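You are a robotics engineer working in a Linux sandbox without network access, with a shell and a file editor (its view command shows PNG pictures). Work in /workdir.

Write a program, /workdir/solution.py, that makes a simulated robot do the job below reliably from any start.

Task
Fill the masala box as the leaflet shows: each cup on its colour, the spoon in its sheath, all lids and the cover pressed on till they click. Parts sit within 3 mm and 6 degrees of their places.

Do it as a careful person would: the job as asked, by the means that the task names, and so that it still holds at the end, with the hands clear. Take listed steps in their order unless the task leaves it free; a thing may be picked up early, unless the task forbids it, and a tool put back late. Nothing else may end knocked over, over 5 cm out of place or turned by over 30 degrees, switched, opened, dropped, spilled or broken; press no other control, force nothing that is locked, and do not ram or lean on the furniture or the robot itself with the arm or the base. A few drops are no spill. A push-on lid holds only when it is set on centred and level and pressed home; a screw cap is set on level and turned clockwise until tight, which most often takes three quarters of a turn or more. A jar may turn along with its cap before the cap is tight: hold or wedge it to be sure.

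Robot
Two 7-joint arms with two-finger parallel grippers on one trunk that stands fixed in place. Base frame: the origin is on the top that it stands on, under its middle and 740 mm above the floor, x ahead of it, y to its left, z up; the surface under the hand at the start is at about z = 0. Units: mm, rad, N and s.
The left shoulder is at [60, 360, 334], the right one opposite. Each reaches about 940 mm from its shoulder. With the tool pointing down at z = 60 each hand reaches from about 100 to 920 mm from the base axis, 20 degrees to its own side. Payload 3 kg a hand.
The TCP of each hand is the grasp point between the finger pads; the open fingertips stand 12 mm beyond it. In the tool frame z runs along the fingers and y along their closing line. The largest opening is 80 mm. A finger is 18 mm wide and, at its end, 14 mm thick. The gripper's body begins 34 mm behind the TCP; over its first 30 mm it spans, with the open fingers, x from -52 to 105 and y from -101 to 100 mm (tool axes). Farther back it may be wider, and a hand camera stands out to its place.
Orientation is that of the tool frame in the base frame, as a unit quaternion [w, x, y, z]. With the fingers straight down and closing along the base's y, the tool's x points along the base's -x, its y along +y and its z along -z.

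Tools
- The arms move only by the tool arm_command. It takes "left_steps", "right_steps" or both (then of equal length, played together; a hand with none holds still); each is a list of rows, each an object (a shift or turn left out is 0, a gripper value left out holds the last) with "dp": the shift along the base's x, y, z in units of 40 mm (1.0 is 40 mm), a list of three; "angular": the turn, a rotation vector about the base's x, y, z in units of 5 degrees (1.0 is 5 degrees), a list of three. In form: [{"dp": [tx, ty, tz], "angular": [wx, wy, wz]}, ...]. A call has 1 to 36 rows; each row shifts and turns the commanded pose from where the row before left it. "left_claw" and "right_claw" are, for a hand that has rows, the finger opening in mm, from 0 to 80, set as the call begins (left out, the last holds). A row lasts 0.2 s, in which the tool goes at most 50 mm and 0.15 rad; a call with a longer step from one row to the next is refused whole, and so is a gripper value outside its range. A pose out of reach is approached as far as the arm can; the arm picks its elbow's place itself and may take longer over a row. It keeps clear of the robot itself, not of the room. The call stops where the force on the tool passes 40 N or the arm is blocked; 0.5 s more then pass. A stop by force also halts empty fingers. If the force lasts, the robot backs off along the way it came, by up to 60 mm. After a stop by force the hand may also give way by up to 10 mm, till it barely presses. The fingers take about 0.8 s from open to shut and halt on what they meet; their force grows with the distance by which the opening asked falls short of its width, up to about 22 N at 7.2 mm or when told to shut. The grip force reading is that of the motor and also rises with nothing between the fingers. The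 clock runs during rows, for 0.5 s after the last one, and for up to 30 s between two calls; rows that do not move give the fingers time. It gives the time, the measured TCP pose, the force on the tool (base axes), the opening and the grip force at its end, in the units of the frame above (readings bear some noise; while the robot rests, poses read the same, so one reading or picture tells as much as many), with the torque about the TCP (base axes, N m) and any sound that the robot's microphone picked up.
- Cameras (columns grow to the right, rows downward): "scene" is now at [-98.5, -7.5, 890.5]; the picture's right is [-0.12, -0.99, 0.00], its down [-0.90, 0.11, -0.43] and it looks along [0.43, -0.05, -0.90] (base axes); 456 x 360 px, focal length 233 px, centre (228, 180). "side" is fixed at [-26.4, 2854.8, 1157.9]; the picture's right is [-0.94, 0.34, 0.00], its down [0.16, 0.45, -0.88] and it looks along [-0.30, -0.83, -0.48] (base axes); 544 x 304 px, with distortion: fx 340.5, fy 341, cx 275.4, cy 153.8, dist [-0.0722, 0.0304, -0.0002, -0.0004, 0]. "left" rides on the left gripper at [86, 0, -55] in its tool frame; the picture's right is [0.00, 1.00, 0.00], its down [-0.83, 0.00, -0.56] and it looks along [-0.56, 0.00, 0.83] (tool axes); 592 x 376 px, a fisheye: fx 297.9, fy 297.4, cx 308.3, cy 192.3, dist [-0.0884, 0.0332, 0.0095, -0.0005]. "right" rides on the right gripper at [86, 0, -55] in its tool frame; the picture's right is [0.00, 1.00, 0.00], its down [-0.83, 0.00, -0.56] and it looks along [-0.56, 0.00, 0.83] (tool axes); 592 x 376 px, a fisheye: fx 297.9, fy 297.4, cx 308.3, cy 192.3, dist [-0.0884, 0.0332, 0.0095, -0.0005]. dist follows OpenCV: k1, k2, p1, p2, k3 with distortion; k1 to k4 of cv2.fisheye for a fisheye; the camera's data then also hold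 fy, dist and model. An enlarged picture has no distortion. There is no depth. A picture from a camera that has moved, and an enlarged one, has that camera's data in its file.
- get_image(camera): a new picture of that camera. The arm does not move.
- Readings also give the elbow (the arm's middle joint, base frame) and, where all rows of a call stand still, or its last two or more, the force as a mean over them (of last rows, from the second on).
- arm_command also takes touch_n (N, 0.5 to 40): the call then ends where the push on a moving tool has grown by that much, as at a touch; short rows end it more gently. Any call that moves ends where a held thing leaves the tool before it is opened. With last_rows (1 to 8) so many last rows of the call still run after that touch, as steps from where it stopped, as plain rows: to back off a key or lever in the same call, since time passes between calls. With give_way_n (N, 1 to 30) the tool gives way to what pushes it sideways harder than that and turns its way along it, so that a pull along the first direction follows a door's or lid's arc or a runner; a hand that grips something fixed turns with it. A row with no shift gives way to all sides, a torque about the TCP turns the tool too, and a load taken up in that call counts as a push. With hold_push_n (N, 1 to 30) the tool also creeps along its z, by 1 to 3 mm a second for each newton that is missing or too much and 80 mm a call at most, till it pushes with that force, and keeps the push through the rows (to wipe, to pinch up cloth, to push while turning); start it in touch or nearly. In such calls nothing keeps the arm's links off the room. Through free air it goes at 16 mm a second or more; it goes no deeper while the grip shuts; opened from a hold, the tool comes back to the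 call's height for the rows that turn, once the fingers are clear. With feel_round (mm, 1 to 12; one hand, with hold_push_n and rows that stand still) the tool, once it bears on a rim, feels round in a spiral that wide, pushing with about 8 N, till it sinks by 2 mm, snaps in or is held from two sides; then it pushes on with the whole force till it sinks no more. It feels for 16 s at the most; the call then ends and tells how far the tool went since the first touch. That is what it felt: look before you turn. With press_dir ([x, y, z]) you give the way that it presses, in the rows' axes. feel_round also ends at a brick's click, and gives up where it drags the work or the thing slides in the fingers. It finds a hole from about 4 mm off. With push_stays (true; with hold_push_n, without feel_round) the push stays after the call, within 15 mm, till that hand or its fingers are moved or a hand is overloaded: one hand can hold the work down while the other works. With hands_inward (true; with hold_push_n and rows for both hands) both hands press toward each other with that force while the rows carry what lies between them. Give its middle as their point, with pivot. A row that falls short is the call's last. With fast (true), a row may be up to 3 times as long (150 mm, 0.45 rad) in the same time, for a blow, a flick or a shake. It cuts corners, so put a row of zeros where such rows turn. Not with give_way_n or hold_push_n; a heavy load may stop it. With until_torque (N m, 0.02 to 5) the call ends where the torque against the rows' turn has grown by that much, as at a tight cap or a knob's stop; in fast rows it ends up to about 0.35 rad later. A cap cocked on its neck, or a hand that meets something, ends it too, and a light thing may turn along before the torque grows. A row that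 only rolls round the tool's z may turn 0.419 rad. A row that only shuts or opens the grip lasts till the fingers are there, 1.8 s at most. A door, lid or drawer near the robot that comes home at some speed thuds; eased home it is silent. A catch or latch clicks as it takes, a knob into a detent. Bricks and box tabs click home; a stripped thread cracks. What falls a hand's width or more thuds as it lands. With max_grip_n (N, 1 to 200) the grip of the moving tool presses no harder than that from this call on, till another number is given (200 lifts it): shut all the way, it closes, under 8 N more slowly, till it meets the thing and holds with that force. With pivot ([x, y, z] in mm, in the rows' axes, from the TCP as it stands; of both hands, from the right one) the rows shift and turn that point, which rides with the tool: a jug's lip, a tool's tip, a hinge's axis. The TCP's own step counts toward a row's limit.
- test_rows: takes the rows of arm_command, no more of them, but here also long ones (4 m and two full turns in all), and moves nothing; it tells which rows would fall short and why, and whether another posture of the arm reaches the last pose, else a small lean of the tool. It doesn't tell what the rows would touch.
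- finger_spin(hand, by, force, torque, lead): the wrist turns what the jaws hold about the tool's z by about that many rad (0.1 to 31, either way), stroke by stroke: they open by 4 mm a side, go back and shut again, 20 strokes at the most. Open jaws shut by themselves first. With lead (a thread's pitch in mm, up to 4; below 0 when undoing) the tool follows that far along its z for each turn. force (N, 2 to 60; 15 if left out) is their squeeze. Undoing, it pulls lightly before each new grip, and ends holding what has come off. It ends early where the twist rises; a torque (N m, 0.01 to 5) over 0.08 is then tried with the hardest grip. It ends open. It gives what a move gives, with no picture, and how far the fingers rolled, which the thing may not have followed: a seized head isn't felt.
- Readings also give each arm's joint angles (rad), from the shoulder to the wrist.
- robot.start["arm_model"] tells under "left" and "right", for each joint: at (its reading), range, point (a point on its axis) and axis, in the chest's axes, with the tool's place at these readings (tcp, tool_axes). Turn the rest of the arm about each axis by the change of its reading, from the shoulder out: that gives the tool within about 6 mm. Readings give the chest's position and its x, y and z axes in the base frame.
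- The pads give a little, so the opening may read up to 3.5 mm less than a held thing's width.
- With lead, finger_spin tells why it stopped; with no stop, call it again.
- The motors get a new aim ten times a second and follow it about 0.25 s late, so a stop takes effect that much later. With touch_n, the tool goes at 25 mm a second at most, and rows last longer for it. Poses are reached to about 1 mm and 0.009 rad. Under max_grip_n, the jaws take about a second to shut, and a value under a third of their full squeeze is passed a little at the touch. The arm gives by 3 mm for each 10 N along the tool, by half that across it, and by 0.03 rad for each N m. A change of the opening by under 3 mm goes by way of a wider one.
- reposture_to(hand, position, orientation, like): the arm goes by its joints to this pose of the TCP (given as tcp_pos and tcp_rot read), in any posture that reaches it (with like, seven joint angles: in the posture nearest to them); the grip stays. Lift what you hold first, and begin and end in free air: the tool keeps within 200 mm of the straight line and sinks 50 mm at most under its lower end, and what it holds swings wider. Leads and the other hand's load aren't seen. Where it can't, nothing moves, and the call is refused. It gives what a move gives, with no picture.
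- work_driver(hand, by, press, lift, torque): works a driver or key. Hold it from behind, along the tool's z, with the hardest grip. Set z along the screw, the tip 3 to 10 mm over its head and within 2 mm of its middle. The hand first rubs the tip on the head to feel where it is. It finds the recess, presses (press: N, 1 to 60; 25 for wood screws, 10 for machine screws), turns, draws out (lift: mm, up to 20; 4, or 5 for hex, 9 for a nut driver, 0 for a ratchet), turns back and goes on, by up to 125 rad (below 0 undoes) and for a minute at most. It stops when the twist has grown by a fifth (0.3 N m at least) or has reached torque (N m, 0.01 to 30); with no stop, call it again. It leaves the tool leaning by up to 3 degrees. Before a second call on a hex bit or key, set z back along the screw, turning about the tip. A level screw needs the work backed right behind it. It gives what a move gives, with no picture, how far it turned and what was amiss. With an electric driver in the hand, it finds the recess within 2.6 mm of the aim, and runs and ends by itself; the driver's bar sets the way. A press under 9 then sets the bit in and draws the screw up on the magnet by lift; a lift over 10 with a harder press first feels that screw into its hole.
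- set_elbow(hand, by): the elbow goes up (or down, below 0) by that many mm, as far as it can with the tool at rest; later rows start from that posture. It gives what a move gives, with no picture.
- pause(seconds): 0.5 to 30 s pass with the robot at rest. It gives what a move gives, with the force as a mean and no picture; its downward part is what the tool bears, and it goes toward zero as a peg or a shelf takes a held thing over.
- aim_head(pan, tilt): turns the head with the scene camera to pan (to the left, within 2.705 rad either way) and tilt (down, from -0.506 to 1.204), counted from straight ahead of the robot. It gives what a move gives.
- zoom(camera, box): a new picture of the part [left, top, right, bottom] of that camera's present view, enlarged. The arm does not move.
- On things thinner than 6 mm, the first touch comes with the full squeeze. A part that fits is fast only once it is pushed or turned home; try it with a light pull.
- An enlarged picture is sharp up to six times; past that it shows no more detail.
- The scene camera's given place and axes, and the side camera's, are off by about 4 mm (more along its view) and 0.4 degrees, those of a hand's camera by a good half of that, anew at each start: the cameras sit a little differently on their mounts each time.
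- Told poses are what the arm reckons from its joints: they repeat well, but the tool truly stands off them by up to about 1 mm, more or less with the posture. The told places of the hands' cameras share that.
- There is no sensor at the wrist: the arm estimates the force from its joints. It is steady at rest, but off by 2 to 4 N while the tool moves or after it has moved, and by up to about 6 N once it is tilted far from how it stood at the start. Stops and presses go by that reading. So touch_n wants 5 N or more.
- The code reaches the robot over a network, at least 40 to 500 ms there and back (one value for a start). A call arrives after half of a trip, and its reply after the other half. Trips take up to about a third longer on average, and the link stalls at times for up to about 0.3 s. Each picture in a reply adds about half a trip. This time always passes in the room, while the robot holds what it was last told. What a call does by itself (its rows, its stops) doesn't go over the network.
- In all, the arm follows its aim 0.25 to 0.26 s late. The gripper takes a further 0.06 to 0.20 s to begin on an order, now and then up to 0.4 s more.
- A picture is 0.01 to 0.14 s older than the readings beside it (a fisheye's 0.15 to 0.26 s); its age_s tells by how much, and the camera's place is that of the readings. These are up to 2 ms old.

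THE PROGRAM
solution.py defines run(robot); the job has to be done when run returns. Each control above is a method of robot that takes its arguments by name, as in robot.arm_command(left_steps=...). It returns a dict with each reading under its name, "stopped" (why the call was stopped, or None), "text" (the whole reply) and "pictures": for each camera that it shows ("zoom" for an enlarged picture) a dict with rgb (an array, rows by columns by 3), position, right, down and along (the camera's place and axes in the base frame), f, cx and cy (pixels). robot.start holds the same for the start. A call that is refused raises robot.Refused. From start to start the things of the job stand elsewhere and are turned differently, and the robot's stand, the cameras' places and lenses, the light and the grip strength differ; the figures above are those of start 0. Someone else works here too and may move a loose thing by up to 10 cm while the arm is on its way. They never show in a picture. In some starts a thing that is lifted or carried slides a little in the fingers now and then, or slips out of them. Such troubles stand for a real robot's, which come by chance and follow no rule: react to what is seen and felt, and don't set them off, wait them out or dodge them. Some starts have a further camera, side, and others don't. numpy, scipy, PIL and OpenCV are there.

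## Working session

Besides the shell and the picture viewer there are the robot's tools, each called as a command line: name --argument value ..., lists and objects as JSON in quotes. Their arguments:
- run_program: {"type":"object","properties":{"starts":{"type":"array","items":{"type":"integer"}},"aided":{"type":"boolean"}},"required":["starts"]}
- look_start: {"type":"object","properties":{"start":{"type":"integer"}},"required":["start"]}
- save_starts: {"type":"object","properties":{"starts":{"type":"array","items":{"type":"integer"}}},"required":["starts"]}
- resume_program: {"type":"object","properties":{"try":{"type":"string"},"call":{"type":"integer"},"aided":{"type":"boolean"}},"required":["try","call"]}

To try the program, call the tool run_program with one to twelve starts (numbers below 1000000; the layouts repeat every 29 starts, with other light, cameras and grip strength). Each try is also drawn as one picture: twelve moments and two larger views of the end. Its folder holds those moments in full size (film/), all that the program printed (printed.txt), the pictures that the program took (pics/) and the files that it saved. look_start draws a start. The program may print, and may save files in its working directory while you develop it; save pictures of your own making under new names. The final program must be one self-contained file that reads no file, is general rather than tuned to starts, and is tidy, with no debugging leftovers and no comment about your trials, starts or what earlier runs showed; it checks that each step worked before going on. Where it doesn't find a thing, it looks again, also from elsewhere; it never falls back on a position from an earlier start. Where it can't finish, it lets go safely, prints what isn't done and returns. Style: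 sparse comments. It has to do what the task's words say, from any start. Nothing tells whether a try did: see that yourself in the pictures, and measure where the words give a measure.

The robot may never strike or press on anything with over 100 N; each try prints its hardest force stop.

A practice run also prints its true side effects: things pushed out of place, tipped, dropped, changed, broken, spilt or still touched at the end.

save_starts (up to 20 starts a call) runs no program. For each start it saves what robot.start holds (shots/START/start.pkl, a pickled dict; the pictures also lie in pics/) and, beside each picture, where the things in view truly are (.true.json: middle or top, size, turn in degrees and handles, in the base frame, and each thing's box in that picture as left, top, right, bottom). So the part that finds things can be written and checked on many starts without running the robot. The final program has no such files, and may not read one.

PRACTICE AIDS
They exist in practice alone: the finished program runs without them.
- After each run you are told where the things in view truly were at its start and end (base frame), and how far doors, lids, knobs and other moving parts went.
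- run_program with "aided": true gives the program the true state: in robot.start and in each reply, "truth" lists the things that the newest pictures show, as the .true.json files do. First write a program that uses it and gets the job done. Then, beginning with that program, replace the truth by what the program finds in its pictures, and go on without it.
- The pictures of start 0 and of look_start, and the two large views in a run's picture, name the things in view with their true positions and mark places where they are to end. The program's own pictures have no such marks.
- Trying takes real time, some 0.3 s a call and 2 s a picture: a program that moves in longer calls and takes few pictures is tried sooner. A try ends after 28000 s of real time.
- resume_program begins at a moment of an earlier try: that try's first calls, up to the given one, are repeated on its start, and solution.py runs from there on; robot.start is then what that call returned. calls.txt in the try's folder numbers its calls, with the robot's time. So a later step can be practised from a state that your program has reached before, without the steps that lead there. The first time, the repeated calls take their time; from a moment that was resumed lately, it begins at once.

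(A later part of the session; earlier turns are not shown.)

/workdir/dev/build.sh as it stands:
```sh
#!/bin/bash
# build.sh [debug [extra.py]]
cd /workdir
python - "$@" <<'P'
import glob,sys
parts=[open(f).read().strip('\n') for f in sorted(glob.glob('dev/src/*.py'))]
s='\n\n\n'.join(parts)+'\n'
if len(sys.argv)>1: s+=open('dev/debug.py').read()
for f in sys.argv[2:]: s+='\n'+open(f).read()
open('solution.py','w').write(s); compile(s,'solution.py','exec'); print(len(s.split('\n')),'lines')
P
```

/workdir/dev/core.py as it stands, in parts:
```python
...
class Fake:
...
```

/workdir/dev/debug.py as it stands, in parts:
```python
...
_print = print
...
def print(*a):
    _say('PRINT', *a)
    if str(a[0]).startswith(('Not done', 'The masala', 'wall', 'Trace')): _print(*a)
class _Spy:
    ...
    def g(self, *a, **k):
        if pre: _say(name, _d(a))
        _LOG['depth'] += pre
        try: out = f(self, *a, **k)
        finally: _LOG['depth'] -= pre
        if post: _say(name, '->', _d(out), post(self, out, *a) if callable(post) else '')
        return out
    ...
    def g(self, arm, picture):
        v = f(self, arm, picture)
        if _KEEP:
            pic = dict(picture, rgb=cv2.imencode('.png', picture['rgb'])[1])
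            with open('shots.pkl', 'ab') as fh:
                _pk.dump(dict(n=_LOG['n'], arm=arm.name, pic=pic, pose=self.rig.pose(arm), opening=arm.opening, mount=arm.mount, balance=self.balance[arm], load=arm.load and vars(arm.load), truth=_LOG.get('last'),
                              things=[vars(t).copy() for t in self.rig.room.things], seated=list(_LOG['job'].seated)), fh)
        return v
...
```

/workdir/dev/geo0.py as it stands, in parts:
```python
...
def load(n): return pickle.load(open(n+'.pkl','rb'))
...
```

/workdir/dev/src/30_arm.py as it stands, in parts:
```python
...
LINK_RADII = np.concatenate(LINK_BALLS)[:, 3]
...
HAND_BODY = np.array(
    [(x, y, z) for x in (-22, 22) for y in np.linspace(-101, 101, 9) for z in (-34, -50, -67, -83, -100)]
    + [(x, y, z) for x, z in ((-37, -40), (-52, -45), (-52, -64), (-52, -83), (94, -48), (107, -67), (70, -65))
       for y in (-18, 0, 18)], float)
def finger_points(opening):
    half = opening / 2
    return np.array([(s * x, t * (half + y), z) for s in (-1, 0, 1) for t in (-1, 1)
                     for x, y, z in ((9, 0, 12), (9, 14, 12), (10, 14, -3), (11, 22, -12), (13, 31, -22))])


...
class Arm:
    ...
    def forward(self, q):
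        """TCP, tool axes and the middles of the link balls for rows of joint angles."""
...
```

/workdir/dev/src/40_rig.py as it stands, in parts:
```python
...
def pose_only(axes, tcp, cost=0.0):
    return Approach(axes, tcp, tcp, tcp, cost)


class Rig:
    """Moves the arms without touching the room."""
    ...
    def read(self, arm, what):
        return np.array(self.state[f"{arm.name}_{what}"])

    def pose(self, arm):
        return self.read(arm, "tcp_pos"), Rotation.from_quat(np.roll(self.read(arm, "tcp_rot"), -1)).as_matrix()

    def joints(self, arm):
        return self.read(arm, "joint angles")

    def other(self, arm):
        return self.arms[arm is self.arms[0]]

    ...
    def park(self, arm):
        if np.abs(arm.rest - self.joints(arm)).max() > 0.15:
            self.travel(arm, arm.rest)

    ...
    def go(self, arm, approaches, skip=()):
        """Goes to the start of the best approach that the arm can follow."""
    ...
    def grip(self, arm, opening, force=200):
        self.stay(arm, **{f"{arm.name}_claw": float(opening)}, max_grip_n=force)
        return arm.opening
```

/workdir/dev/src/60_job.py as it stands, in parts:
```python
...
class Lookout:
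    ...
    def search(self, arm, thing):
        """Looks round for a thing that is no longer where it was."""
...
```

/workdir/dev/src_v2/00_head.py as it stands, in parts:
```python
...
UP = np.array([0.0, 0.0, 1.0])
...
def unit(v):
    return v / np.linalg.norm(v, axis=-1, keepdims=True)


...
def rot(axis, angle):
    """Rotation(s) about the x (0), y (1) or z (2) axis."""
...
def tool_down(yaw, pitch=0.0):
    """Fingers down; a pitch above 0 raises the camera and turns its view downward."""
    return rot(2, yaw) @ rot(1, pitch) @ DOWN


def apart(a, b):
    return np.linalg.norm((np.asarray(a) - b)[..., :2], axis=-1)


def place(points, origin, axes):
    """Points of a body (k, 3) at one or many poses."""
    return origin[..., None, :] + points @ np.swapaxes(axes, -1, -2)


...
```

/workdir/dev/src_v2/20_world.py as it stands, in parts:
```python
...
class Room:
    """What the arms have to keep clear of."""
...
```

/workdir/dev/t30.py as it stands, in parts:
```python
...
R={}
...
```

```bash
cd /workdir; grep -h "test_rows" runs/01[67]_*/log.txt | cut -c10-260 | sed -e 's/  */ /g' | head -30; grep -n "<lid \[ 1[45][0-9].[0-9] -4" runs/017_start26/log.txt | cut -c1-120 | head -8; grep -v "^        <" runs/017_start26/log.txt | sed -n '/fill (fenugreek)/,/315 522/p' | cut -c1-170 | head -20;  grep -v "^        <" runs/017_start20/log.txt | sed -n '/534 822/,$p' | cut -c1-170 | head -24
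```

```text
 ! test_rows ["left hand would fall short: row 3 (row 3: the arm would meet the robot's body; short by 9.0 mm and 0.0 rad; no clear posture reaches the last pose from here; it"]
 ! test_rows ["left hand would fall short: row 3, 4 (row 3: the arm would meet the robot's body; short by 15.0 mm and 0.017 rad; no clear posture reaches the last pose from he"]
 ! test_rows ["right hand would fall short: row 3 (row 3: the arm would meet the robot's body; short by 6.0 mm and 0.0 rad; another posture of the arm reaches the last pose)"]
 ! test_rows ["right hand would fall short: row 3 (row 3: the arm would meet the robot's body; short by 4.0 mm and 0.0 rad; another posture of the arm reaches the last pose)"]
 ! test_rows ["right hand would fall short: row 3 (row 3: the arm would meet the robot's body; short by 17.0 mm and 0.0 rad; another posture of the arm reaches the last pose)"]
 ! test_rows ["right hand would fall short: row 3 (row 3: the arm would meet the robot's body; short by 6.0 mm and 0.0 rad; another posture of the arm reaches the last pose)"]
 ! test_rows ["right hand would fall short: row 3 (row 3: the arm would meet the robot's body; short by 23.0 mm and 0.0 rad; no clear posture reaches the last pose from here; "]
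 ! test_rows ["right hand would fall short: row 3 (row 3: the arm would meet the robot's body; short by 12.0 mm and 0.0 rad; another posture of the arm reaches the last pose)"]
 ! test_rows ["right hand would fall short: row 4 (row 4: the arm would meet the robot's body; short by 6.0 mm and 0.0 rad; another posture of the arm reaches the last pose)"]
 ! test_rows ["right hand would fall short: row 4, 5 (row 4: the arm would meet the robot's body; short by 9.0 mm and 0.0 rad; another posture of the arm reaches the last pose"]
 ! test_rows ["right hand would fall short: row 4, 5 (row 4: the arm would meet the robot's body; short by 8.0 mm and 0.0 rad; another posture of the arm reaches the last pose"]
 ! test_rows ["right hand would fall short: row 4, 5 (row 4: the arm would meet the robot's body; short by 11.0 mm and 0.0 rad; another posture of the arm reaches the last pos"]
 ! test_rows ["left hand would fall short: row 4 (row 4: the arm would meet the robot's body; short by 22.0 mm and 0.0 rad; another posture of the arm reaches the last pose)"]
 ! test_rows ["left hand would fall short: row 4 (row 4: the arm would meet the robot's body; short by 22.0 mm and 0.0 rad; another posture of the arm reaches the last pose)"]
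 ! test_rows ["left hand would fall short: row 3 (row 3: the arm would meet the robot's body; short by 12.0 mm and 0.0 rad; another posture of the arm reaches the last pose)"]
 ! test_rows ["left hand would fall short: row 4 (row 4: the arm would meet the robot's body; short by 25.0 mm and 0.0 rad; no clear posture reaches the last pose from here; i"]
 ! test_rows ["left hand would fall short: row 4 (row 4: the arm would meet the robot's body; short by 23.0 mm and 0.0 rad; another posture of the arm reaches the last pose)"]
 ! test_rows ["left hand would fall short: row 4, 5 (row 4: the arm would meet the robot's body; short by 11.0 mm and 0.0 rad; no clear posture reaches the last pose from here"]
 ! test_rows ["right hand would fall short: row 4 (row 4: the arm would meet the robot's body; short by 22.0 mm and 0.0 rad; another posture of the arm reaches the last pose)"]
 ! test_rows ["left hand would fall short: row 3 (row 3: the arm would meet the robot's body; short by 23.0 mm and 0.0 rad; another posture of the arm reaches the last pose)"]
 ! test_rows ["left hand would fall short: row 4 (row 4: the arm would meet the robot's body; short by 23.0 mm and 0.0 rad; no clear posture reaches the last pose from here; i"]
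 ! test_rows ["left hand would fall short: row 3 (row 3: the arm would meet the robot's body; short by 10.0 mm and 0.0 rad; another posture of the arm reaches the last pose)"]
 ! test_rows ["left hand would fall short: row 2, 3 (row 2: the arm would meet the robot's body; short by 6.0 mm and 0.0 rad; no clear posture reaches the last pose from here;"]
18:        <lid [ 159.8 -486.8   -0.5] t0.0 s0.58>
135:[293 485]   choose -> (right, <lid [-13.7   0.   23.7] t150.0 s0.00>, <lid [ 159.8 -486.8   -0.5] t0.0 s0.58>) pitch
136:[293 485]   pick (right, <lid [-13.7   0.   23.7] t150.0 s0.00>, <lid [ 159.8 -486.8   -0.5] t0.0 s0.58>)
149:[319 531]   shift ((<lid [ 208.7 -347.2    6.1] t19.3 s0.74>, <lid [ 147.4 -430.    -0.5] t0.0 s0.58>))
170:        <lid [ 147.3 -430.3   -0.5] t0.0 s0.65>
175:[375 637]   shift ((<lid [ 211.3 -345.2    7.5] t19.6 s0.73>, <lid [ 147.3 -430.3   -0.5] t0.0 s0.65>))
189:        <lid [ 147.3 -430.4   -0.5] t0.0 s0.65>
194:[427 731]   shift ((<lid [ 211.4 -345.3    7.5] t19.6 s0.74>, <lid [ 147.3 -430.4   -0.5] t0.0 s0.65>))
[289 478] fill (fenugreek)
[293 485]   inspect -> None right <cup fenugreek [166.4 153.1   0.3] t0.0 s0.70> err [ 0.4 -0.9 -0.2] tilt 0
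[293 485]   choose -> (right, <lid [-13.7   0.   23.7] t150.0 s0.00>, <lid [ 159.8 -486.8   -0.5] t0.0 s0.58>) pitch 30
[293 485]   pick (right, <lid [-13.7   0.   23.7] t150.0 s0.00>, <lid [ 159.8 -486.8   -0.5] t0.0 s0.58>)
[294 489]     grip -> 29.9 
[300 500]     measure -> <lid [ 162.6 -487.2   -0.5] t0.0 s0.70>  err [ 0.6 -0.2 -0.5] tilt 0
[303 506]     lower -> 0.2 way [ 162.6 -487.2   26.9] lean 30 yaw -50 off [ 0.3 -0.4  0.2] F [-0.3 -1.3  1.2]
[304 507]     grip -> 0.0 
[305 508]     grip -> 30.1 
[310 513]     measure -> None 
[310 513]     search (right, <lid [ 162.6 -487.2   -0.5] t0.0 s0.58>)
[315 522] PRINT fenugreek cup capped and seated: the right arm cannot get there
[315 522] fill (fenugreek)
[319 531]   inspect -> None right <cup fenugreek [166.  153.2   0.5] t0.0 s0.77> err [ 0.  -0.8 -0. ] tilt 0
[319 531]   choose -> (None, None, None) 
[319 531]   shift ((<lid [ 208.7 -347.2    6.1] t19.3 s0.74>, <lid [ 147.4 -430.    -0.5] t0.0 s0.58>))
[319 531]     choose -> (left, <lid [16.9  0.  21.7] t142.0 s0.00>, <lid [ 208.7 -347.2    6.1] t19.3 s0.74>) pitch -38
[319 531]     pick (left, <lid [16.9  0.  21.7] t142.0 s0.00>, <lid [ 208.7 -347.2    6.1] t19.3 s0.74>)
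[320 538]       grip -> 29.5 
[323 546]       REFUSED left reposture_to was refused: it found no way there; nothing moved [0.18, 0.03, 0.24, 1.88, 0.05, 1.25, -1.16] [1.0, 0.8, 0.36, 1.51, 0.1, 0.86, 
[534 822]       ! test_rows  ["right hand would fall short: row 4 (row 4: the arm would meet the robot's body; short by 22.0 mm and 0.0 rad; another posture of the arm re
[534 822]       UNREACHED right way [197.8 326.1  32.1] lean 44 yaw -13 [0.28, 1.26, 1.12, 1.67, -0.4, 0.78, 1.56]
[534 822] PRINT coriander cup capped and seated: no clear way for the right arm
[534 822] clear_hands ()
[535 831] survey ()
[578 889] survey -> None 
[578 889] fill (coriander)
[581 894]   inspect -> None right <cup coriander [364.8 333.8  12.5] t0.0 s0.74> err [-0.2  0.8 -0. ] tilt 0
[581 894]   choose -> (None, None, None) 
[581 894]   shift ((<lid [206.2 326.1   7. ] t17.7 s0.79>))
[581 894]     choose -> (right, <lid [-23.6   0.    8.6] t110.0 s0.00>, <lid [206.2 326.1   7. ] t17.7 s0.79>) pitch 70
[581 894]     pick (right, <lid [-23.6   0.    8.6] t110.0 s0.00>, <lid [206.2 326.1   7. ] t17.7 s0.79>)
[585 900]       measure -> <lid [206.1 327.2   8. ] t17.5 s0.77>  err [ 0.5  1.2 -0.6] tilt 17
[588 905]       lower -> 0.3 way [198.6 327.2  31.9] lean 53 yaw -0 off [ 0.4 -0.1  0.4] F [0.9 0.6 0.9]
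[589 906]       grip -> 12.5 
[590 908]     put_down (right)
[594 912]       measure_load -> None [-33.6   0.9  18.5] ax [51.  -0.5] s0.45 err [  0.3   0.5 -14.1] tilt 19
[594 912]       measure -> <spot [365. 165.  12.] t0.0 s0.00> 
[597 919]       lower -> -11.8 way [357.8 163.2  56.2] lean 50 yaw 9 off [  0.8  -0.1 -11.8] F [1.5 0.5 5. ]
[598 920]       grip -> 22.5 
[599 923]   choose -> (right, <lid [-6.8  0.  25.5] t165.0 s0.00>, <lid [365.9 164.6   6.7] t13.0 s0.45>) pitch 15
[599 923]   pick (right, <lid [-6.8  0.  25.5] t165.0 s0.00>, <lid [365.9 164.6   6.7] t13.0 s0.45>)
[600 925]     grip -> 29.5 
[604 928]     measure -> <lid [368.2 165.6  11.5] t0.0 s0.75>  err [ 0.2  0.6 -0.5] tilt 0
```

View /workdir/runs/017_start26/film.png

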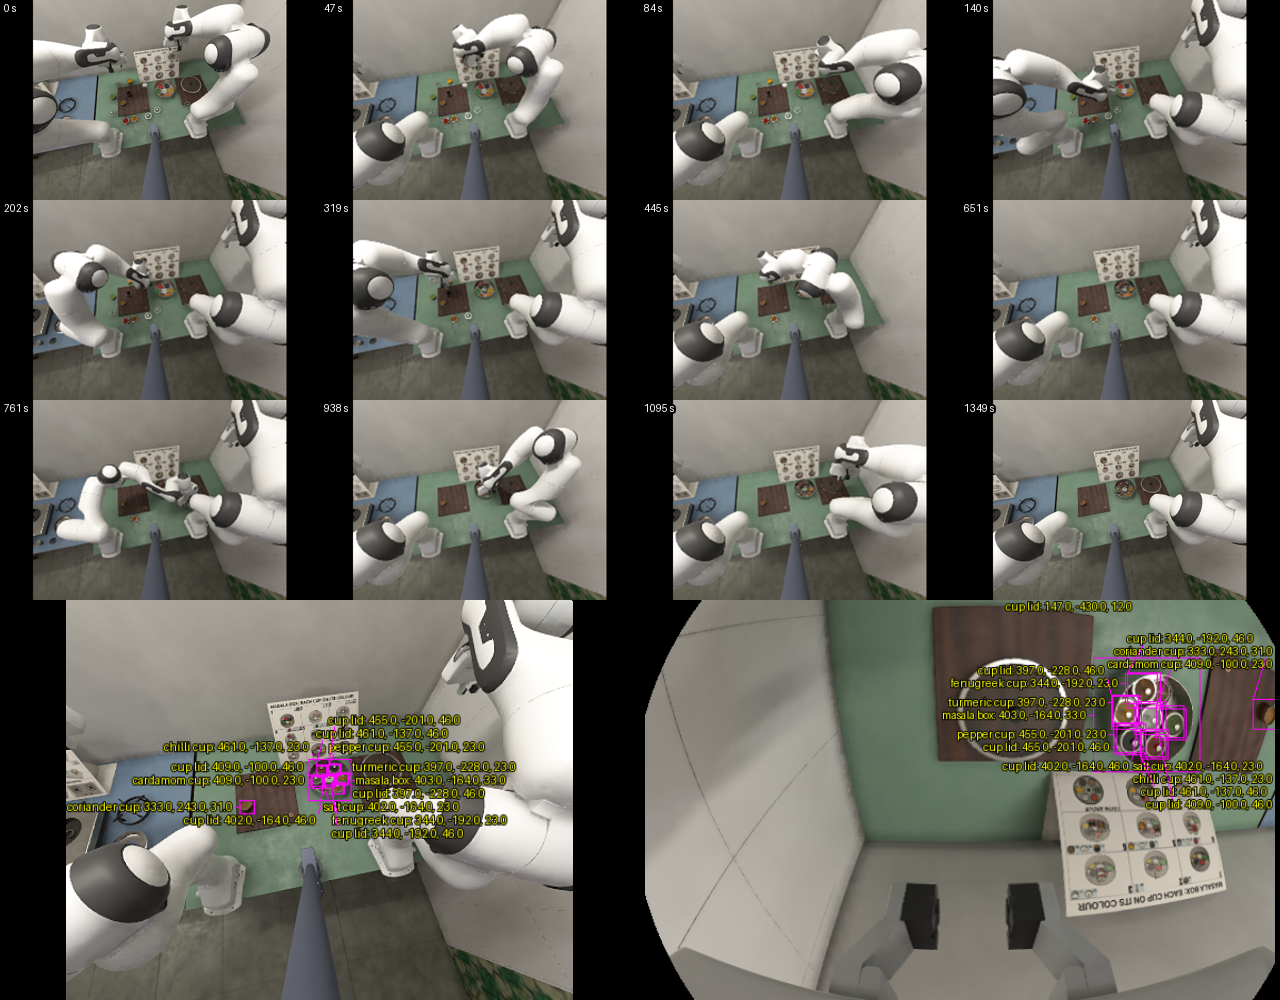

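```bash
cd /workdir; cat > dev/probe.py <<'E'
def run(robot):
    import re, pickle, time
    rig = Rig(robot, Room()); R = np.random.default_rng(int(abs(robot.start['left_tcp_pos'][0]) * 10)); out = []
    t0 = time.time()
    for arm in rig.arms: rig.park(arm)
    for arm in rig.arms: rig.grip(arm, 30)
    for rep in range(14):
        for arm in rig.arms:
            base = rig.arms[int(R.random() < 0.5)].shoulder * [1, 1, 0]
            own = base[1] * arm.shoulder[1] > 0
            phi = R.uniform(-1.3, 1.3) if own else np.sign(arm.shoulder[1]) * R.uniform(-0.3, 1.4)
            d = rot(2, phi)[:, 0]
            yaw0 = phi + R.choice([0, 0, np.pi, R.uniform(-np.pi, np.pi)])
            pitch0 = R.uniform(0.1, 0.9) * np.cos(yaw0 - phi)
            p = base + 300 * d + 190 * UP
            try: rig.go(arm, [pose_only(tool_down(yaw0, pitch0), p)])
            except Trouble as e: continue
            here, now = rig.pose(arm)
            for k in range(28):
                ph = phi + R.uniform(-0.3, 0.3); d = rot(2, ph)[:, 0]
                axes = tool_down(yaw0 + R.uniform(-0.6, 0.6), pitch0 + R.uniform(-0.35, 0.35))
                z = R.choice([27, 27, 40, 60, 90, 130])
                a, b = base + 270 * d + z * UP, base + 60 * d + z * UP
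                spin = Rotation.from_matrix(axes @ now.T).as_rotvec()
                rows = [{'dp': ((a - here) / 40).tolist(), 'angular': (np.degrees(spin) / 5).tolist()}] + [{'dp': ((b - a) / 40 / 35).tolist()}] * 35
                try: text = robot.test_rows(**{arm.name + '_steps': rows})['text']
                except robot.Refused as e: text = 'refused ' + str(e)
                out.append(dict(arm=arm.name, base=base, a=a, b=b, axes=axes, q=rig.joints(arm), oq=rig.joints(rig.other(arm)), text=text))
            pickle.dump(out, open('probe.pkl', 'wb'))
        if time.time() - t0 > 700: break
    _print(len(out), [o['text'] for o in out[:3]])
E
dev/build.sh debug dev/probe.py
```

```text
1757 lines
```

run_program --starts '[0,7,11]' --aided true

```text
start 0: the program ran to its end; ended at 411 s after 627 calls; force stops 0; side effects: none; picture: runs/018_start0/film.png
truly, at the start (base frame, mm): masala box middle [401.0, -46.0, 33.0], turned -82.0 degrees; salt cup middle [408.0, 157.0, 31.0], turned 142.0 degrees; turmeric cup middle [322.0, 117.0, 31.0], turned -161.0 degrees; pepper cup middle [571.0, 282.0, 19.0], turned 77.0 degrees; chilli cup middle [408.0, 255.0, 31.0], turned -90.0 degrees; cardamom cup middle [431.0, 441.0, 19.0], turned -64.0 degrees; coriander cup middle [547.0, 368.0, 25.0], turned 149.0 degrees; fenugreek cup middle [322.0, 205.0, 31.0], turned 83.0 degrees; spice spoon middle [252.0, 145.0, 41.0], turned -90.0 degrees; cup lid middle [303.0, 391.0, 24.0], turned 31.0 degrees; cup lid middle [190.0, 155.0, 18.0], turned 155.0 degrees; cup lid middle [223.0, 56.0, 12.0], turned -164.0 degrees; cup lid middle [208.0, 300.0, 22.0], turned 88.0 degrees; cup lid middle [207.0, -427.0, 21.0], turned -1.0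 degrees; cup lid middle [255.0, -530.0, 12.0], turned -88.0 degrees; cup lid middle [166.0, -251.0, 12.0], turned 110.0 degrees
truly, at the end (base frame, mm): masala box middle [401.0, -46.0, 33.0], turned -82.0 degrees; salt cup middle [408.0, 157.0, 31.0], turned 142.0 degrees; turmeric cup middle [322.0, 117.0, 31.0], turned -161.0 degrees; pepper cup middle [571.0, 282.0, 19.0], turned 77.0 degrees; chilli cup middle [408.0, 255.0, 31.0], turned -90.0 degrees; cardamom cup middle [431.0, 441.0, 19.0], turned -64.0 degrees; coriander cup middle [547.0, 368.0, 25.0], turned 149.0 degrees; fenugreek cup middle [322.0, 205.0, 31.0], turned 83.0 degrees; spice spoon middle [252.0, 145.0, 41.0], turned -90.0 degrees; cup lid middle [303.0, 391.0, 24.0], turned 31.0 degrees; cup lid middle [190.0, 155.0, 18.0], turned 155.0 degrees; cup lid middle [223.0, 56.0, 12.0], turned -164.0 degrees; cup lid middle [208.0, 300.0, 22.0], turned 88.0 degrees; cup lid middle [207.0, -427.0, 21.0], turned -1.0 degrees; cup lid middle [166.0, -251.0, 12.0], turned 110.0 degrees; window cover middle [384.0, -329.0, 30.0], turned -13.0 degrees
560 ["left hand would fall short: row 26, 27, 28, 29, 30, 31, 32, 33, 34, 35, 36 (row 26: the arm would meet the robot's body; short by 3.0 mm and 0.0 rad; no clear posture reaches the last pose from here)", "left hand would fall short: row 25, 26, 27, 28, 29, 30, 31, 32, 33, 34, 35, 36 (row 25: the arm would meet the robot's body; short by 5.0 mm and 0.0 rad; no clear posture reaches the last pose from here)", "left hand would fall short: row 27, 28, 29, 30, 31, 32, 33, 34, 35, 36 (row 27: the arm would meet the robot's body; short by 4.0 mm and 0.0 rad; no clear posture reaches the last pose from here)"]

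start 7: the program ran to its end; ended at 182 s after 559 calls; force stops 0; side effects: none; picture: runs/018_start7/film.png
truly, at the start (base frame, mm): masala box middle [339.0, -49.0, 33.0], turned 91.0 degrees; salt cup middle [491.0, 176.0, 31.0], turned -175.0 degrees; turmeric cup middle [500.0, 12.0, 19.0], turned -81.0 degrees; pepper cup middle [555.0, 269.0, 19.0], turned 173.0 degrees; chilli cup middle [408.0, 255.0, 31.0], turned -90.0 degrees; cardamom cup middle [334.0, 291.0, 31.0], turned 14.0 degrees; coriander cup middle [563.0, 349.0, 19.0], turned 23.0 degrees; fenugreek cup middle [166.0, 105.0, 19.0], turned 171.0 degrees; spice spoon middle [252.0, 145.0, 41.0], turned -90.0 degrees; cup lid middle [324.0, 135.0, 24.0], turned 68.0 degrees; cup lid middle [308.0, 440.0, 12.0], turned -27.0 degrees; cup lid middle [205.0, 423.0, 18.0], turned -111.0 degrees; cup lid middle [239.0, 305.0, 24.0], turned -116.0 degrees; cup lid middle [152.0, 26.0, 12.0], turned -90.0 degrees; cup lid middle [157.0, -144.0, 12.0], turned 80.0 degrees; cup lid middle [296.0, -503.0, 20.0], turned -71.0 degrees
truly, at the end (base frame, mm): masala box middle [339.0, -49.0, 33.0], turned 91.0 degrees; salt cup middle [491.0, 176.0, 31.0], turned -175.0 degrees; turmeric cup middle [500.0, 12.0, 19.0], turned -81.0 degrees; pepper cup middle [555.0, 269.0, 19.0], turned 173.0 degrees; chilli cup middle [408.0, 255.0, 31.0], turned -90.0 degrees; cardamom cup middle [334.0, 291.0, 31.0], turned 14.0 degrees; coriander cup middle [563.0, 349.0, 19.0], turned 23.0 degrees; fenugreek cup middle [166.0, 105.0, 19.0], turned 171.0 degrees; spice spoon middle [252.0, 145.0, 41.0], turned -90.0 degrees; cup lid middle [324.0, 135.0, 24.0], turned 68.0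 degrees; cup lid middle [308.0, 440.0, 12.0], turned -27.0 degrees; cup lid middle [205.0, 423.0, 18.0], turned -111.0 degrees; cup lid middle [239.0, 305.0, 24.0], turned -116.0 degrees; cup lid middle [152.0, 26.0, 12.0], turned -90.0 degrees; cup lid middle [157.0, -144.0, 12.0], turned 80.0 degrees; cup lid middle [296.0, -503.0, 20.0], turned -71.0 degrees
504 ["right hand would fall short: row 24, 25, 26, 27, 28, 29, 30, 31, 32, 33, 34, 35, 36 (row 24: the arm would meet the robot's body; short by 7.0 mm and 0.0 rad; no clear posture reaches the last pose from here)", 'right hand would fall short: row 14, 15, 16, 17, 18, 19, 20, 21, 22, 23, 24, 25, 26, 27, 28, 29, 30, 31, 32, 33, 34, 35, 36 (row 14: the arm would meet the other arm; short by 5.0 mm and 0.0 rad; no clear posture reaches the last pose from here)', "right hand would fall short: row 24, 25, 26, 27, 28, 29, 30, 31, 32, 33, 34, 35, 36 (row 24: the arm would meet the robot's body; short by 7.0 mm and 0.0 rad; no clear posture reaches the last pose from here)"]

start 11: the program ran to its end; ended at 446 s after 627 calls; force stops 0; side effects: none; picture: runs/018_start11/film.png
truly, at the start (base frame, mm): masala box middle [214.0, -20.0, 33.0], turned -2.0 degrees; salt cup middle [459.0, -37.0, 19.0], turned -52.0 degrees; turmeric cup middle [278.0, 260.0, 31.0], turned -129.0 degrees; pepper cup middle [334.0, 371.0, 31.0], turned -85.0 degrees; chilli cup middle [294.0, 448.0, 19.0], turned 74.0 degrees; cardamom cup middle [487.0, 355.0, 31.0], turned -90.0 degrees; coriander cup middle [459.0, 446.0, 19.0], turned 110.0 degrees; fenugreek cup middle [170.0, 234.0, 19.0], turned 65.0 degrees; spice spoon middle [252.0, 145.0, 41.0], turned -90.0 degrees; cup lid middle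 [572.0, 361.0, 12.0], turned -92.0 degrees; cup lid middle [579.0, 280.0, 12.0], turned -77.0 degrees; cup lid middle [191.0, 433.0, 12.0], turned -29.0 degrees; cup lid middle [187.0, 147.0, 18.0], turned 23.0 degrees; cup lid middle [277.0, -212.0, 24.0], turned 168.0 degrees; cup lid middle [162.0, -247.0, 12.0], turned 74.0 degrees; window cover middle [436.0, -404.0, 30.0], turned -80.0 degrees
truly, at the end (base frame, mm): masala box middle [214.0, -20.0, 33.0], turned -2.0 degrees; salt cup middle [459.0, -37.0, 19.0], turned -52.0 degrees; turmeric cup middle [278.0, 260.0, 31.0], turned -129.0 degrees; pepper cup middle [334.0, 371.0, 31.0], turned -85.0 degrees; chilli cup middle [294.0, 448.0, 19.0], turned 74.0 degrees; cardamom cup middle [487.0, 355.0, 31.0], turned -90.0 degrees; coriander cup middle [459.0, 446.0, 19.0], turned 110.0 degrees; fenugreek cup middle [170.0, 234.0, 19.0], turned 65.0 degrees; spice spoon middle [252.0, 145.0, 41.0], turned -90.0 degrees; cup lid middle [572.0, 361.0, 12.0], turned -92.0 degrees; cup lid middle [579.0, 280.0, 12.0], turned -77.0 degrees; cup lid middle [191.0, 433.0, 12.0], turned -29.0 degrees; cup lid middle [187.0, 147.0, 18.0], turned 23.0 degrees; cup lid middle [277.0, -212.0, 24.0], turned 168.0 degrees; cup lid middle [162.0, -247.0, 12.0], turned 74.0 degrees; window cover middle [436.0, -404.0, 30.0], turned -80.0 degrees
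560 ["left hand would fall short: row 23, 24, 25, 26, 27, 28, 29, 30, 31, 32, 33, 34, 35, 36 (row 23: the arm would meet the robot's body; short by 7.0 mm and 0.0 rad; no clear posture reaches the last pose from here)", "left hand would fall short: row 26, 27, 28, 29, 30, 31, 32, 33, 34, 35, 36 (row 26: the arm would meet the robot's body; short by 4.0 mm and 0.0 rad; no clear posture reaches the last pose from here)", "left hand would fall short: row 25, 26, 27, 28, 29, 30, 31, 32, 33, 34, 35, 36 (row 25: the arm would meet the robot's body; short by 6.0 mm and 0.0 rad; no clear posture reaches the last pose from here)"]
```

```bash
cd /workdir; cat > dev/t37.py <<'E'
exec(open('/workdir/dev/core.py').read())
import re, collections
D=sum((pickle.load(open(f,'rb')) for f in _g.glob('/workdir/runs/018_*/probe.pkl')),[])
rig=Rig(Fake(0),Room()); P=[]
for o in D:
    m=re.search(r'\(row (\d+): (.*?); short by ([\d.]+) mm and ([\d.]+) rad',o['text'])
    if not m: P.append(dict(o,why=o['text'][:30],row=0)); continue
    row=int(m[1]); s=float(m[3]); d=unit(o['b']-o['a'])
    P.append(dict(o,why=m[2],row=row,p=o['a']+d*((row-1)*6-s),rad=float(m[4]),own=o['base'][1]*(1 if o['arm']=='left' else -1)>0))
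print(collections.Counter((p['why'],p.get('own'),p['row']>1) for p in P))
B=[p for p in P if p['row']>1 and 'meet' in p['why'] and p['rad']<.01]
pickle.dump(B,open('/workdir/dev/probe.pkl','wb'))
if __name__=='__main__':
  pts=np.vstack([HAND_BODY,finger_points(30)])
  for own in (True,False):
    for why in set(p['why'] for p in B):
        S=[p for p in B if p['own']==own and p['why']==why]
        if not S: continue
        W=np.array([place(pts,p['p'],p['axes'])-p['base'] for p in S]); r=np.hypot(W[...,0],W[...,1]); k=r.argmin(1); n=np.arange(len(S))
        near=W[n,k]; print(own,why,len(S))
        for lo,hi in ((0,40),(40,70),(70,110),(110,150),(150,200),(200,300)):
            m=(near[:,2]>lo)&(near[:,2]<=hi)
            if m.sum(): print('  z',lo,hi,m.sum(),np.percentile(r[n,k][m],[0,10,50,90,100]).round(0),'fingers',(k[m]>=len(HAND_BODY)).mean().round(2))
E
python dev/t37.py
```

```text
Counter({("the arm would meet the robot's body", np.False_, True): 496, ("the arm would meet the robot's body", np.True_, True): 400, ('joint 4 at its end (1 is at the shoulder)', np.True_, True): 243, ('the arm would meet the other arm', np.False_, True): 242, ('joint 4, 7 at its end (1 is at the shoulder)', np.True_, True): 91, ('joint 2, 4 at its end (1 is at the shoulder)', np.True_, True): 70, ('the arm is stretched', np.False_, False): 40, ("the arm would meet the robot's body", np.True_, False): 13, ('joint 4 at its end (1 is at the shoulder)', np.True_, False): 10, ('joint 1, 4 at its end (1 is at the shoulder)', np.True_, True): 6, ('joint 4, 6 at its end (1 is at the shoulder)', np.True_, True): 5, ("the arm would meet the robot's body", np.False_, False): 3, ('the arm would meet the other arm', np.False_, False): 2, ('joint 1, 3, 4, 7 at its end (1 is at the shoulder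)', np.True_, True): 1, ('joint 7 at its end (1 is at the shoulder)', np.False_, False): 1, ('joint 1, 7 at its end (1 is at the shoulder)', np.True_, True): 1})
True the arm would meet the robot's body 400
  z 0 40 34 [ 84.  94.  98. 102. 110.] fingers 1.0
  z 40 70 39 [ 83.  92. 101. 117. 151.] fingers 0.36
  z 70 110 56 [ 90.  97. 104. 132. 173.] fingers 0.14
  z 110 150 152 [ 90.  96. 103. 107. 208.] fingers 0.09
  z 150 200 87 [ 70.  78. 100. 157. 200.] fingers 0.0
  z 200 300 32 [ 74.  84. 103. 142. 161.] fingers 0.0
False the arm would meet the other arm 242
  z 0 40 5 [100. 101. 107. 109. 110.] fingers 1.0
  z 40 70 4 [ 98.  99. 101. 104. 105.] fingers 0.25
  z 70 110 44 [ 94.  98. 106. 120. 149.] fingers 0.0
  z 110 150 46 [ 94. 100. 109. 153. 179.] fingers 0.04
  z 150 200 104 [ 59.  66.  90. 126. 165.] fingers 0.0
  z 200 300 39 [ 55.  57.  83. 134. 172.] fingers 0.0
False the arm would meet the robot's body 496
  z 0 40 39 [ 92.  95.  98. 105. 109.] fingers 1.0
  z 40 70 42 [ 90.  95. 101. 104. 107.] fingers 0.36
  z 70 110 128 [ 90.  96. 104. 107. 156.] fingers 0.13
  z 110 150 188 [ 94.  99. 103. 106. 110.] fingers 0.06
  z 150 200 78 [ 73.  80.  99. 104. 107.] fingers 0.0
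  z 200 300 21 [59. 61. 72. 89. 96.] fingers 0.0
```

```bash
cd /workdir; cat > dev/t38.py <<'E'
exec(open('/workdir/dev/core.py').read())
from scipy.optimize import least_squares
B=pickle.load(open('/workdir/dev/probe.pkl','rb'))
pts=np.vstack([HAND_BODY,finger_points(30)])
W=np.array([place(pts,p['p'],p['axes'])-p['base'] for p in B]); own=np.array([p['own'] for p in B]); body=np.array(['body' in p['why'] for p in B])
def model(x,W=W):
    r,h,m,r2,cx=x
    side=np.hypot(W[...,0]-cx,W[...,1])-r; up=W[...,2]-h
    foot=np.hypot(np.maximum(side,0),np.maximum(up,0))+np.minimum(np.maximum(side,up),0)-m
    col=np.hypot(W[...,0],W[...,1])-r2
    return foot,col
def res(x,m):
    f,c=model(x); return np.minimum(f,c).min(1)[m]
for m,name in ((body,'body'),(body&own,'own'),(body&~own,'other base'),(~body,'other arm')):
    s=least_squares(res,[80,140,20,65,0],args=(m,),loss='cauchy',f_scale=2); print(name,s.x,np.percentile(s.fun,[0,2,10,25,50,75,90,98]))
s=least_squares(res,[80,140,20,65,0],args=(body,),loss='cauchy',f_scale=2)
f,c=model(s.x); g=np.minimum(f,c); k=g.argmin(1); n=np.arange(len(B)); e=g[n,k]; N=W[n,k]; isfoot=f[n,k]<c[n,k]
part=np.where(k>=len(HAND_BODY),'finger',np.where(k>=90,np.where(pts[k,0]>0,'camera','back'),'palm'))
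for p in set(part):
  for ft in (True,False):
    for b in (True,False):
        m=(part==p)&(isfoot==ft)&(body==b)
        if m.sum(): print(p,'foot' if ft else 'col','body' if b else 'arm',m.sum(),np.percentile(e[m],[0,10,50,90,100]).round(0))
ph=np.degrees(np.arctan2(N[:,1],N[:,0]))
for lo in range(-90,90,20):
    m=body&isfoot&(np.abs(ph)>=0)&(ph>lo)&(ph<=lo+20)&(part=='palm')
    if m.sum(): print(lo,m.sum(),np.percentile(e[m],[10,50,90]).round(0))
E
python dev/t38.py
```

```text
body [152.07 200.67 -46.95  60.51  -2.52] [-21.37 -11.14  -6.66  -3.03   0.04   1.99   5.79  54.69]
own [152.1  196.42 -46.49  75.06  -3.76] [-21.35 -13.55  -7.03  -2.68   0.45   3.5   40.58  69.45]
other base [ 573.35  625.73 -469.64   60.42   -0.66] [-13.51  -8.75  -6.21  -3.14  -0.25   1.45   2.82   5.36]
other arm [ 145517.8   145560.95 -145396.97      65.82     -18.47] [-15.86 -12.2   -8.14  -2.64   1.13  10.6   27.36  55.  ]
palm foot body 122 [-21. -11.  -5.  20.  70.]
palm foot arm 54 [-9. -5. 10. 46. 76.]
finger foot body 239 [-21.  -7.   0.   3.  51.]
finger foot arm 32 [-3.  0.  2.  9. 20.]
camera foot body 403 [-13.  -5.  -0.   3.  55.]
camera foot arm 73 [-8. -2.  4. 34. 64.]
camera col body 8 [-1. -1.  1. 50. 50.]
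camera col arm 31 [-6. -3.  6. 14. 38.]
back foot body 124 [ -9.  -1.   2.  58. 105.]
back foot arm 52 [-3.  1. 16. 36. 59.]
-90 5 [-6. -5. 56.]
-70 5 [-7. -6. -4.]
-50 17 [-8. -5.  8.]
-30 25 [-8. -4.  3.]
-10 27 [-9. -6. 13.]
10 18 [-11.  -2.  23.]
30 12 [-15.  -6.  19.]
50 8 [-16.  -6.  18.]
70 2 [-10.  -7.  -3.]
```

```bash
cd /workdir; cat > dev/t39.py <<'E'
exec(open('/workdir/dev/core.py').read())
import re
rig=Rig(Fake(0),Room()); seen=[]
def foot(P,base):
    side,up=apart(P,base)-104,P[...,2]-155
    return np.hypot(np.maximum(side,0),np.maximum(up,0))+np.minimum(np.maximum(side,up),0)
for f in sorted(_g.glob('/workdir/runs/01[67]*/log.txt')):
    for l in open(f):
        if 'REFUSED' in l:
            arm=rig.arms['right' in l.split('reposture')[0]]
            a,b=[np.array(eval(x)) for x in re.findall(r'\[[-\d., ]*,[-\d., ]*\]',l)[:2]]
            if any(np.abs(b-s).max()<.08 for s in seen): continue
            seen.append(b)
            tcp,axes,balls=arm.forward(b); hand=place(np.vstack([HAND_BODY,finger_points(30)]),tcp,axes)[0]; balls=balls[0]
            base=min(rig.arms,key=lambda x:apart(x.shoulder,tcp[0])).shoulder
            ob=rig.other(arm).forward(rig.other(arm).rest)[2][0]
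            bb=np.linalg.norm(balls[4:,None]-ob,axis=-1)-LINK_RADII[4:,None]-LINK_RADII
            hb=(np.linalg.norm(hand[:,None]-ob,axis=-1)-LINK_RADII).min()
            sb=np.linalg.norm(balls[7:,None]-balls[:4],axis=-1)-LINK_RADII[7:,None]-LINK_RADII[:4]
            print(f[14:26],l[:4],arm.name[0],tcp[0].round(0),'foot hand %.0f balls %.0f'%(foot(hand,base).min(),(foot(balls[7:],base)-LINK_RADII[7:]).min()),'col hand %.0f balls %.0f'%((apart(hand,base)-62).min(),(apart(balls[7:],base)-62-LINK_RADII[7:]).min()),'other balls %.0f hand %.0f'%(bb.min(),hb),'self %.0f'%sb.min(),'lowball %.0f'%(balls[4:,2]-LINK_RADII[4:]).min(),'dq %.1f'%np.abs(a-b).max())
E
python dev/t39.py
```

```text
016_start14/ [281 l [312. -80. 138.] foot hand 171 balls 243 col hand 207 balls 260 other balls 200 hand 172 self 144 lowball 222 dq 1.4
016_start3/l [250 r [ 446. -164.  117.] foot hand 257 balls 161 col hand 297 balls 128 other balls 427 hand 434 self 115 lowball 212 dq 1.0
016_start3/l [280 l [258. 350. 112.] foot hand 59 balls 142 col hand 79 balls 136 other balls 607 hand 547 self 87 lowball 191 dq 0.9
016_start3/l [282 l [258. 344. 113.] foot hand 59 balls 141 col hand 77 balls 142 other balls 589 hand 533 self 90 lowball 193 dq 0.4
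016_start3/l [284 l [255. 362. 111.] foot hand 55 balls 136 col hand 73 balls 139 other balls 641 hand 574 self 84 lowball 188 dq 0.3
016_start3/l [353 l [254. 330. 114.] foot hand 57 balls 139 col hand 73 balls 138 other balls 548 hand 508 self 87 lowball 194 dq 0.1
016_start5/l [348 l [ 204. -245.  119.] foot hand 29 balls 107 col hand 51 balls 107 other balls 68 hand 71 self 195 lowball 214 dq 1.1
016_start6/l [350 l [ 253. -351.  110.] foot hand 43 balls 114 col hand 60 balls 127 other balls 82 hand 91 self 203 lowball 164 dq 1.0
016_start6/l [351 l [ 250. -327.  112.] foot hand 31 balls 119 col hand 54 balls 139 other balls 90 hand 85 self 200 lowball 187 dq 0.2
016_start8/l [195 l [493. 343. 122.] foot hand 228 balls 243 col hand 269 balls 139 other balls 455 hand 621 self 125 lowball 222 dq 1.2
017_start12/ [258 l [ 251. -360.  135.] foot hand 41 balls 107 col hand 75 balls 78 other balls 55 hand 101 self 222 lowball 235 dq 0.9
017_start12/ [260 l [ 251. -360.  135.] foot hand 43 balls 107 col hand 77 balls 78 other balls 55 hand 100 self 222 lowball 235 dq 0.3
017_start12/ [261 l [ 280. -341.  145.] foot hand 71 balls 131 col hand 104 balls 103 other balls 77 hand 112 self 221 lowball 245 dq 0.1
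017_start12/ [261 l [ 251. -360.  135.] foot hand 41 balls 107 col hand 75 balls 78 other balls 55 hand 75 self 222 lowball 235 dq 0.7
017_start12/ [261 l [ 280. -341.  145.] foot hand 71 balls 131 col hand 103 balls 103 other balls 77 hand 111 self 221 lowball 245 dq 0.4
017_start12/ [263 l [ 251. -360.  135.] foot hand 27 balls 107 col hand 50 balls 78 other balls 55 hand 87 self 222 lowball 235 dq 1.4
017_start12/ [264 l [ 269. -357.  132.] foot hand 16 balls 115 col hand 53 balls 96 other balls 72 hand 92 self 222 lowball 232 dq 0.4
017_start13/ [299 r [208. -84. 147.] foot hand 144 balls 216 col hand 164 balls 112 other balls 255 hand 269 self 69 lowball 242 dq 2.2
017_start13/ [299 r [ 250. -326.  132.] foot hand 72 balls 169 col hand 112 balls 109 other balls 453 hand 518 self 110 lowball 174 dq 1.1
017_start13/ [300 r [ 430. -274.  137.] foot hand 203 balls 262 col hand 231 balls 129 other balls 500 hand 547 self 126 lowball 232 dq 1.1
017_start17/ [295 l [ 250. -412.  132.] foot hand 32 balls 123 col hand 70 balls 110 other balls 72 hand 89 self 224 lowball 227 dq 1.2
017_start17/ [333 r [ 483. -424.  149.] foot hand 207 balls 148 col hand 244 balls 108 other balls 507 hand 657 self 104 lowball 235 dq 1.4
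017_start17/ [335 r [294.  49. 163.] foot hand 195 balls 291 col hand 232 balls 295 other balls 237 hand 190 self 120 lowball 258 dq 1.4
017_start26/ [323 l [ 218. -339.  121.] foot hand 33 balls 100 col hand 63 balls 98 other balls 61 hand 94 self 215 lowball 213 dq 0.8
017_start26/ [325 l [ 212. -348.  122.] foot hand 29 balls 96 col hand 55 balls 90 other balls 78 hand 92 self 221 lowball 215 dq 0.7
017_start26/ [430 l [ 217. -352.  120.] foot hand 28 balls 96 col hand 58 balls 94 other balls 65 hand 99 self 224 lowball 212 dq 0.9
017_start26/ [490 l [ 225. -320.  118.] foot hand 46 balls 115 col hand 81 balls 131 other balls 86 hand 107 self 201 lowball 196 dq 0.8
```

```bash
cd /workdir; ls; ls dev dev/src; wc -l dev/src/*; cat dev/build.sh; ls runs 2>/dev/null | head -80; df -h . | tail -1
```

```text
dev
pics
runs
shots
solution.py
start0
dev:
a.png
b.png
build.sh
collect.py
core.py
ctx.sh
data.py
debug.py
geo0.py
kin0.py
kin1.py
lib0.py
mont.py
probe.pkl
probe.py
rep.sh
rooms.pkl
sheet.py
sheet0.png
sheet1.png
shots.py
show.py
src
src_v1
src_v2
sub.py
t1.py
t10.py
t11.py
t12.py
t13.py
t14.py
t15.py
t16.py
t17.py
t18.py
t19.py
t2.py
t20.py
t21.py
t22.py
t23.py
t24.py
t25.py
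t26.py
t27.py
t28.py
t29.py
t3.py
t30.py
t31.py
t32.py
t33.py
t34.py
t35.py
t36.py
t37.py
t38.py
t39.py
t4.py
t5.py
t6.py
t7.py
t8.py
t9.py

dev/src:
00_head.py
10_view.py
20_world.py
22_fit.py
24_find.py
26_mount.py
30_arm.py
40_rig.py
50_eyes.py
55_grips.py
60_job.py
   92 dev/src/00_head.py
   91 dev/src/10_view.py
  100 dev/src/20_world.py
  109 dev/src/22_fit.py
  249 dev/src/24_find.py
   18 dev/src/26_mount.py
   96 dev/src/30_arm.py
  257 dev/src/40_rig.py
   71 dev/src/50_eyes.py
   74 dev/src/55_grips.py
  463 dev/src/60_job.py
 1620 total
#!/bin/bash
# build.sh [debug [extra.py]]
cd /workdir
python - "$@" <<'P'
import glob,sys
parts=[open(f).read().strip('\n') for f in sorted(glob.glob('dev/src/*.py'))]
s='\n\n\n'.join(parts)+'\n'
if len(sys.argv)>1: s+=open('dev/debug.py').read()
for f in sys.argv[2:]: s+='\n'+open(f).read()
open('solution.py','w').write(s); compile(s,'solution.py','exec'); print(len(s.split('\n')),'lines')
P
003_start0
004_start0
005_start0
006_start0
007_start11
007_start14
007_start22
007_start27
007_start9
008_start7
009_start7
010_start7
011_start116
011_start117
012_start118
012_start119
012_start120
012_start122
012_start125
012_start126
012_start127
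012_start130
012_start137
012_start138
012_start140
012_start143
014_start0
014_start1
014_start11
014_start14
014_start15
014_start2
014_start22
014_start27
014_start3
014_start4
014_start7
014_start9
016_start1
016_start10
016_start14
016_start2
016_start27
016_start3
016_start5
016_start6
016_start8
016_start9
017_start12
017_start13
017_start16
017_start17
017_start18
017_start19
017_start20
017_start21
017_start23
017_start24
017_start25
017_start26
018_start0
018_start11
018_start7
/dev/vda        252G  6.6G   75G   9% /
```

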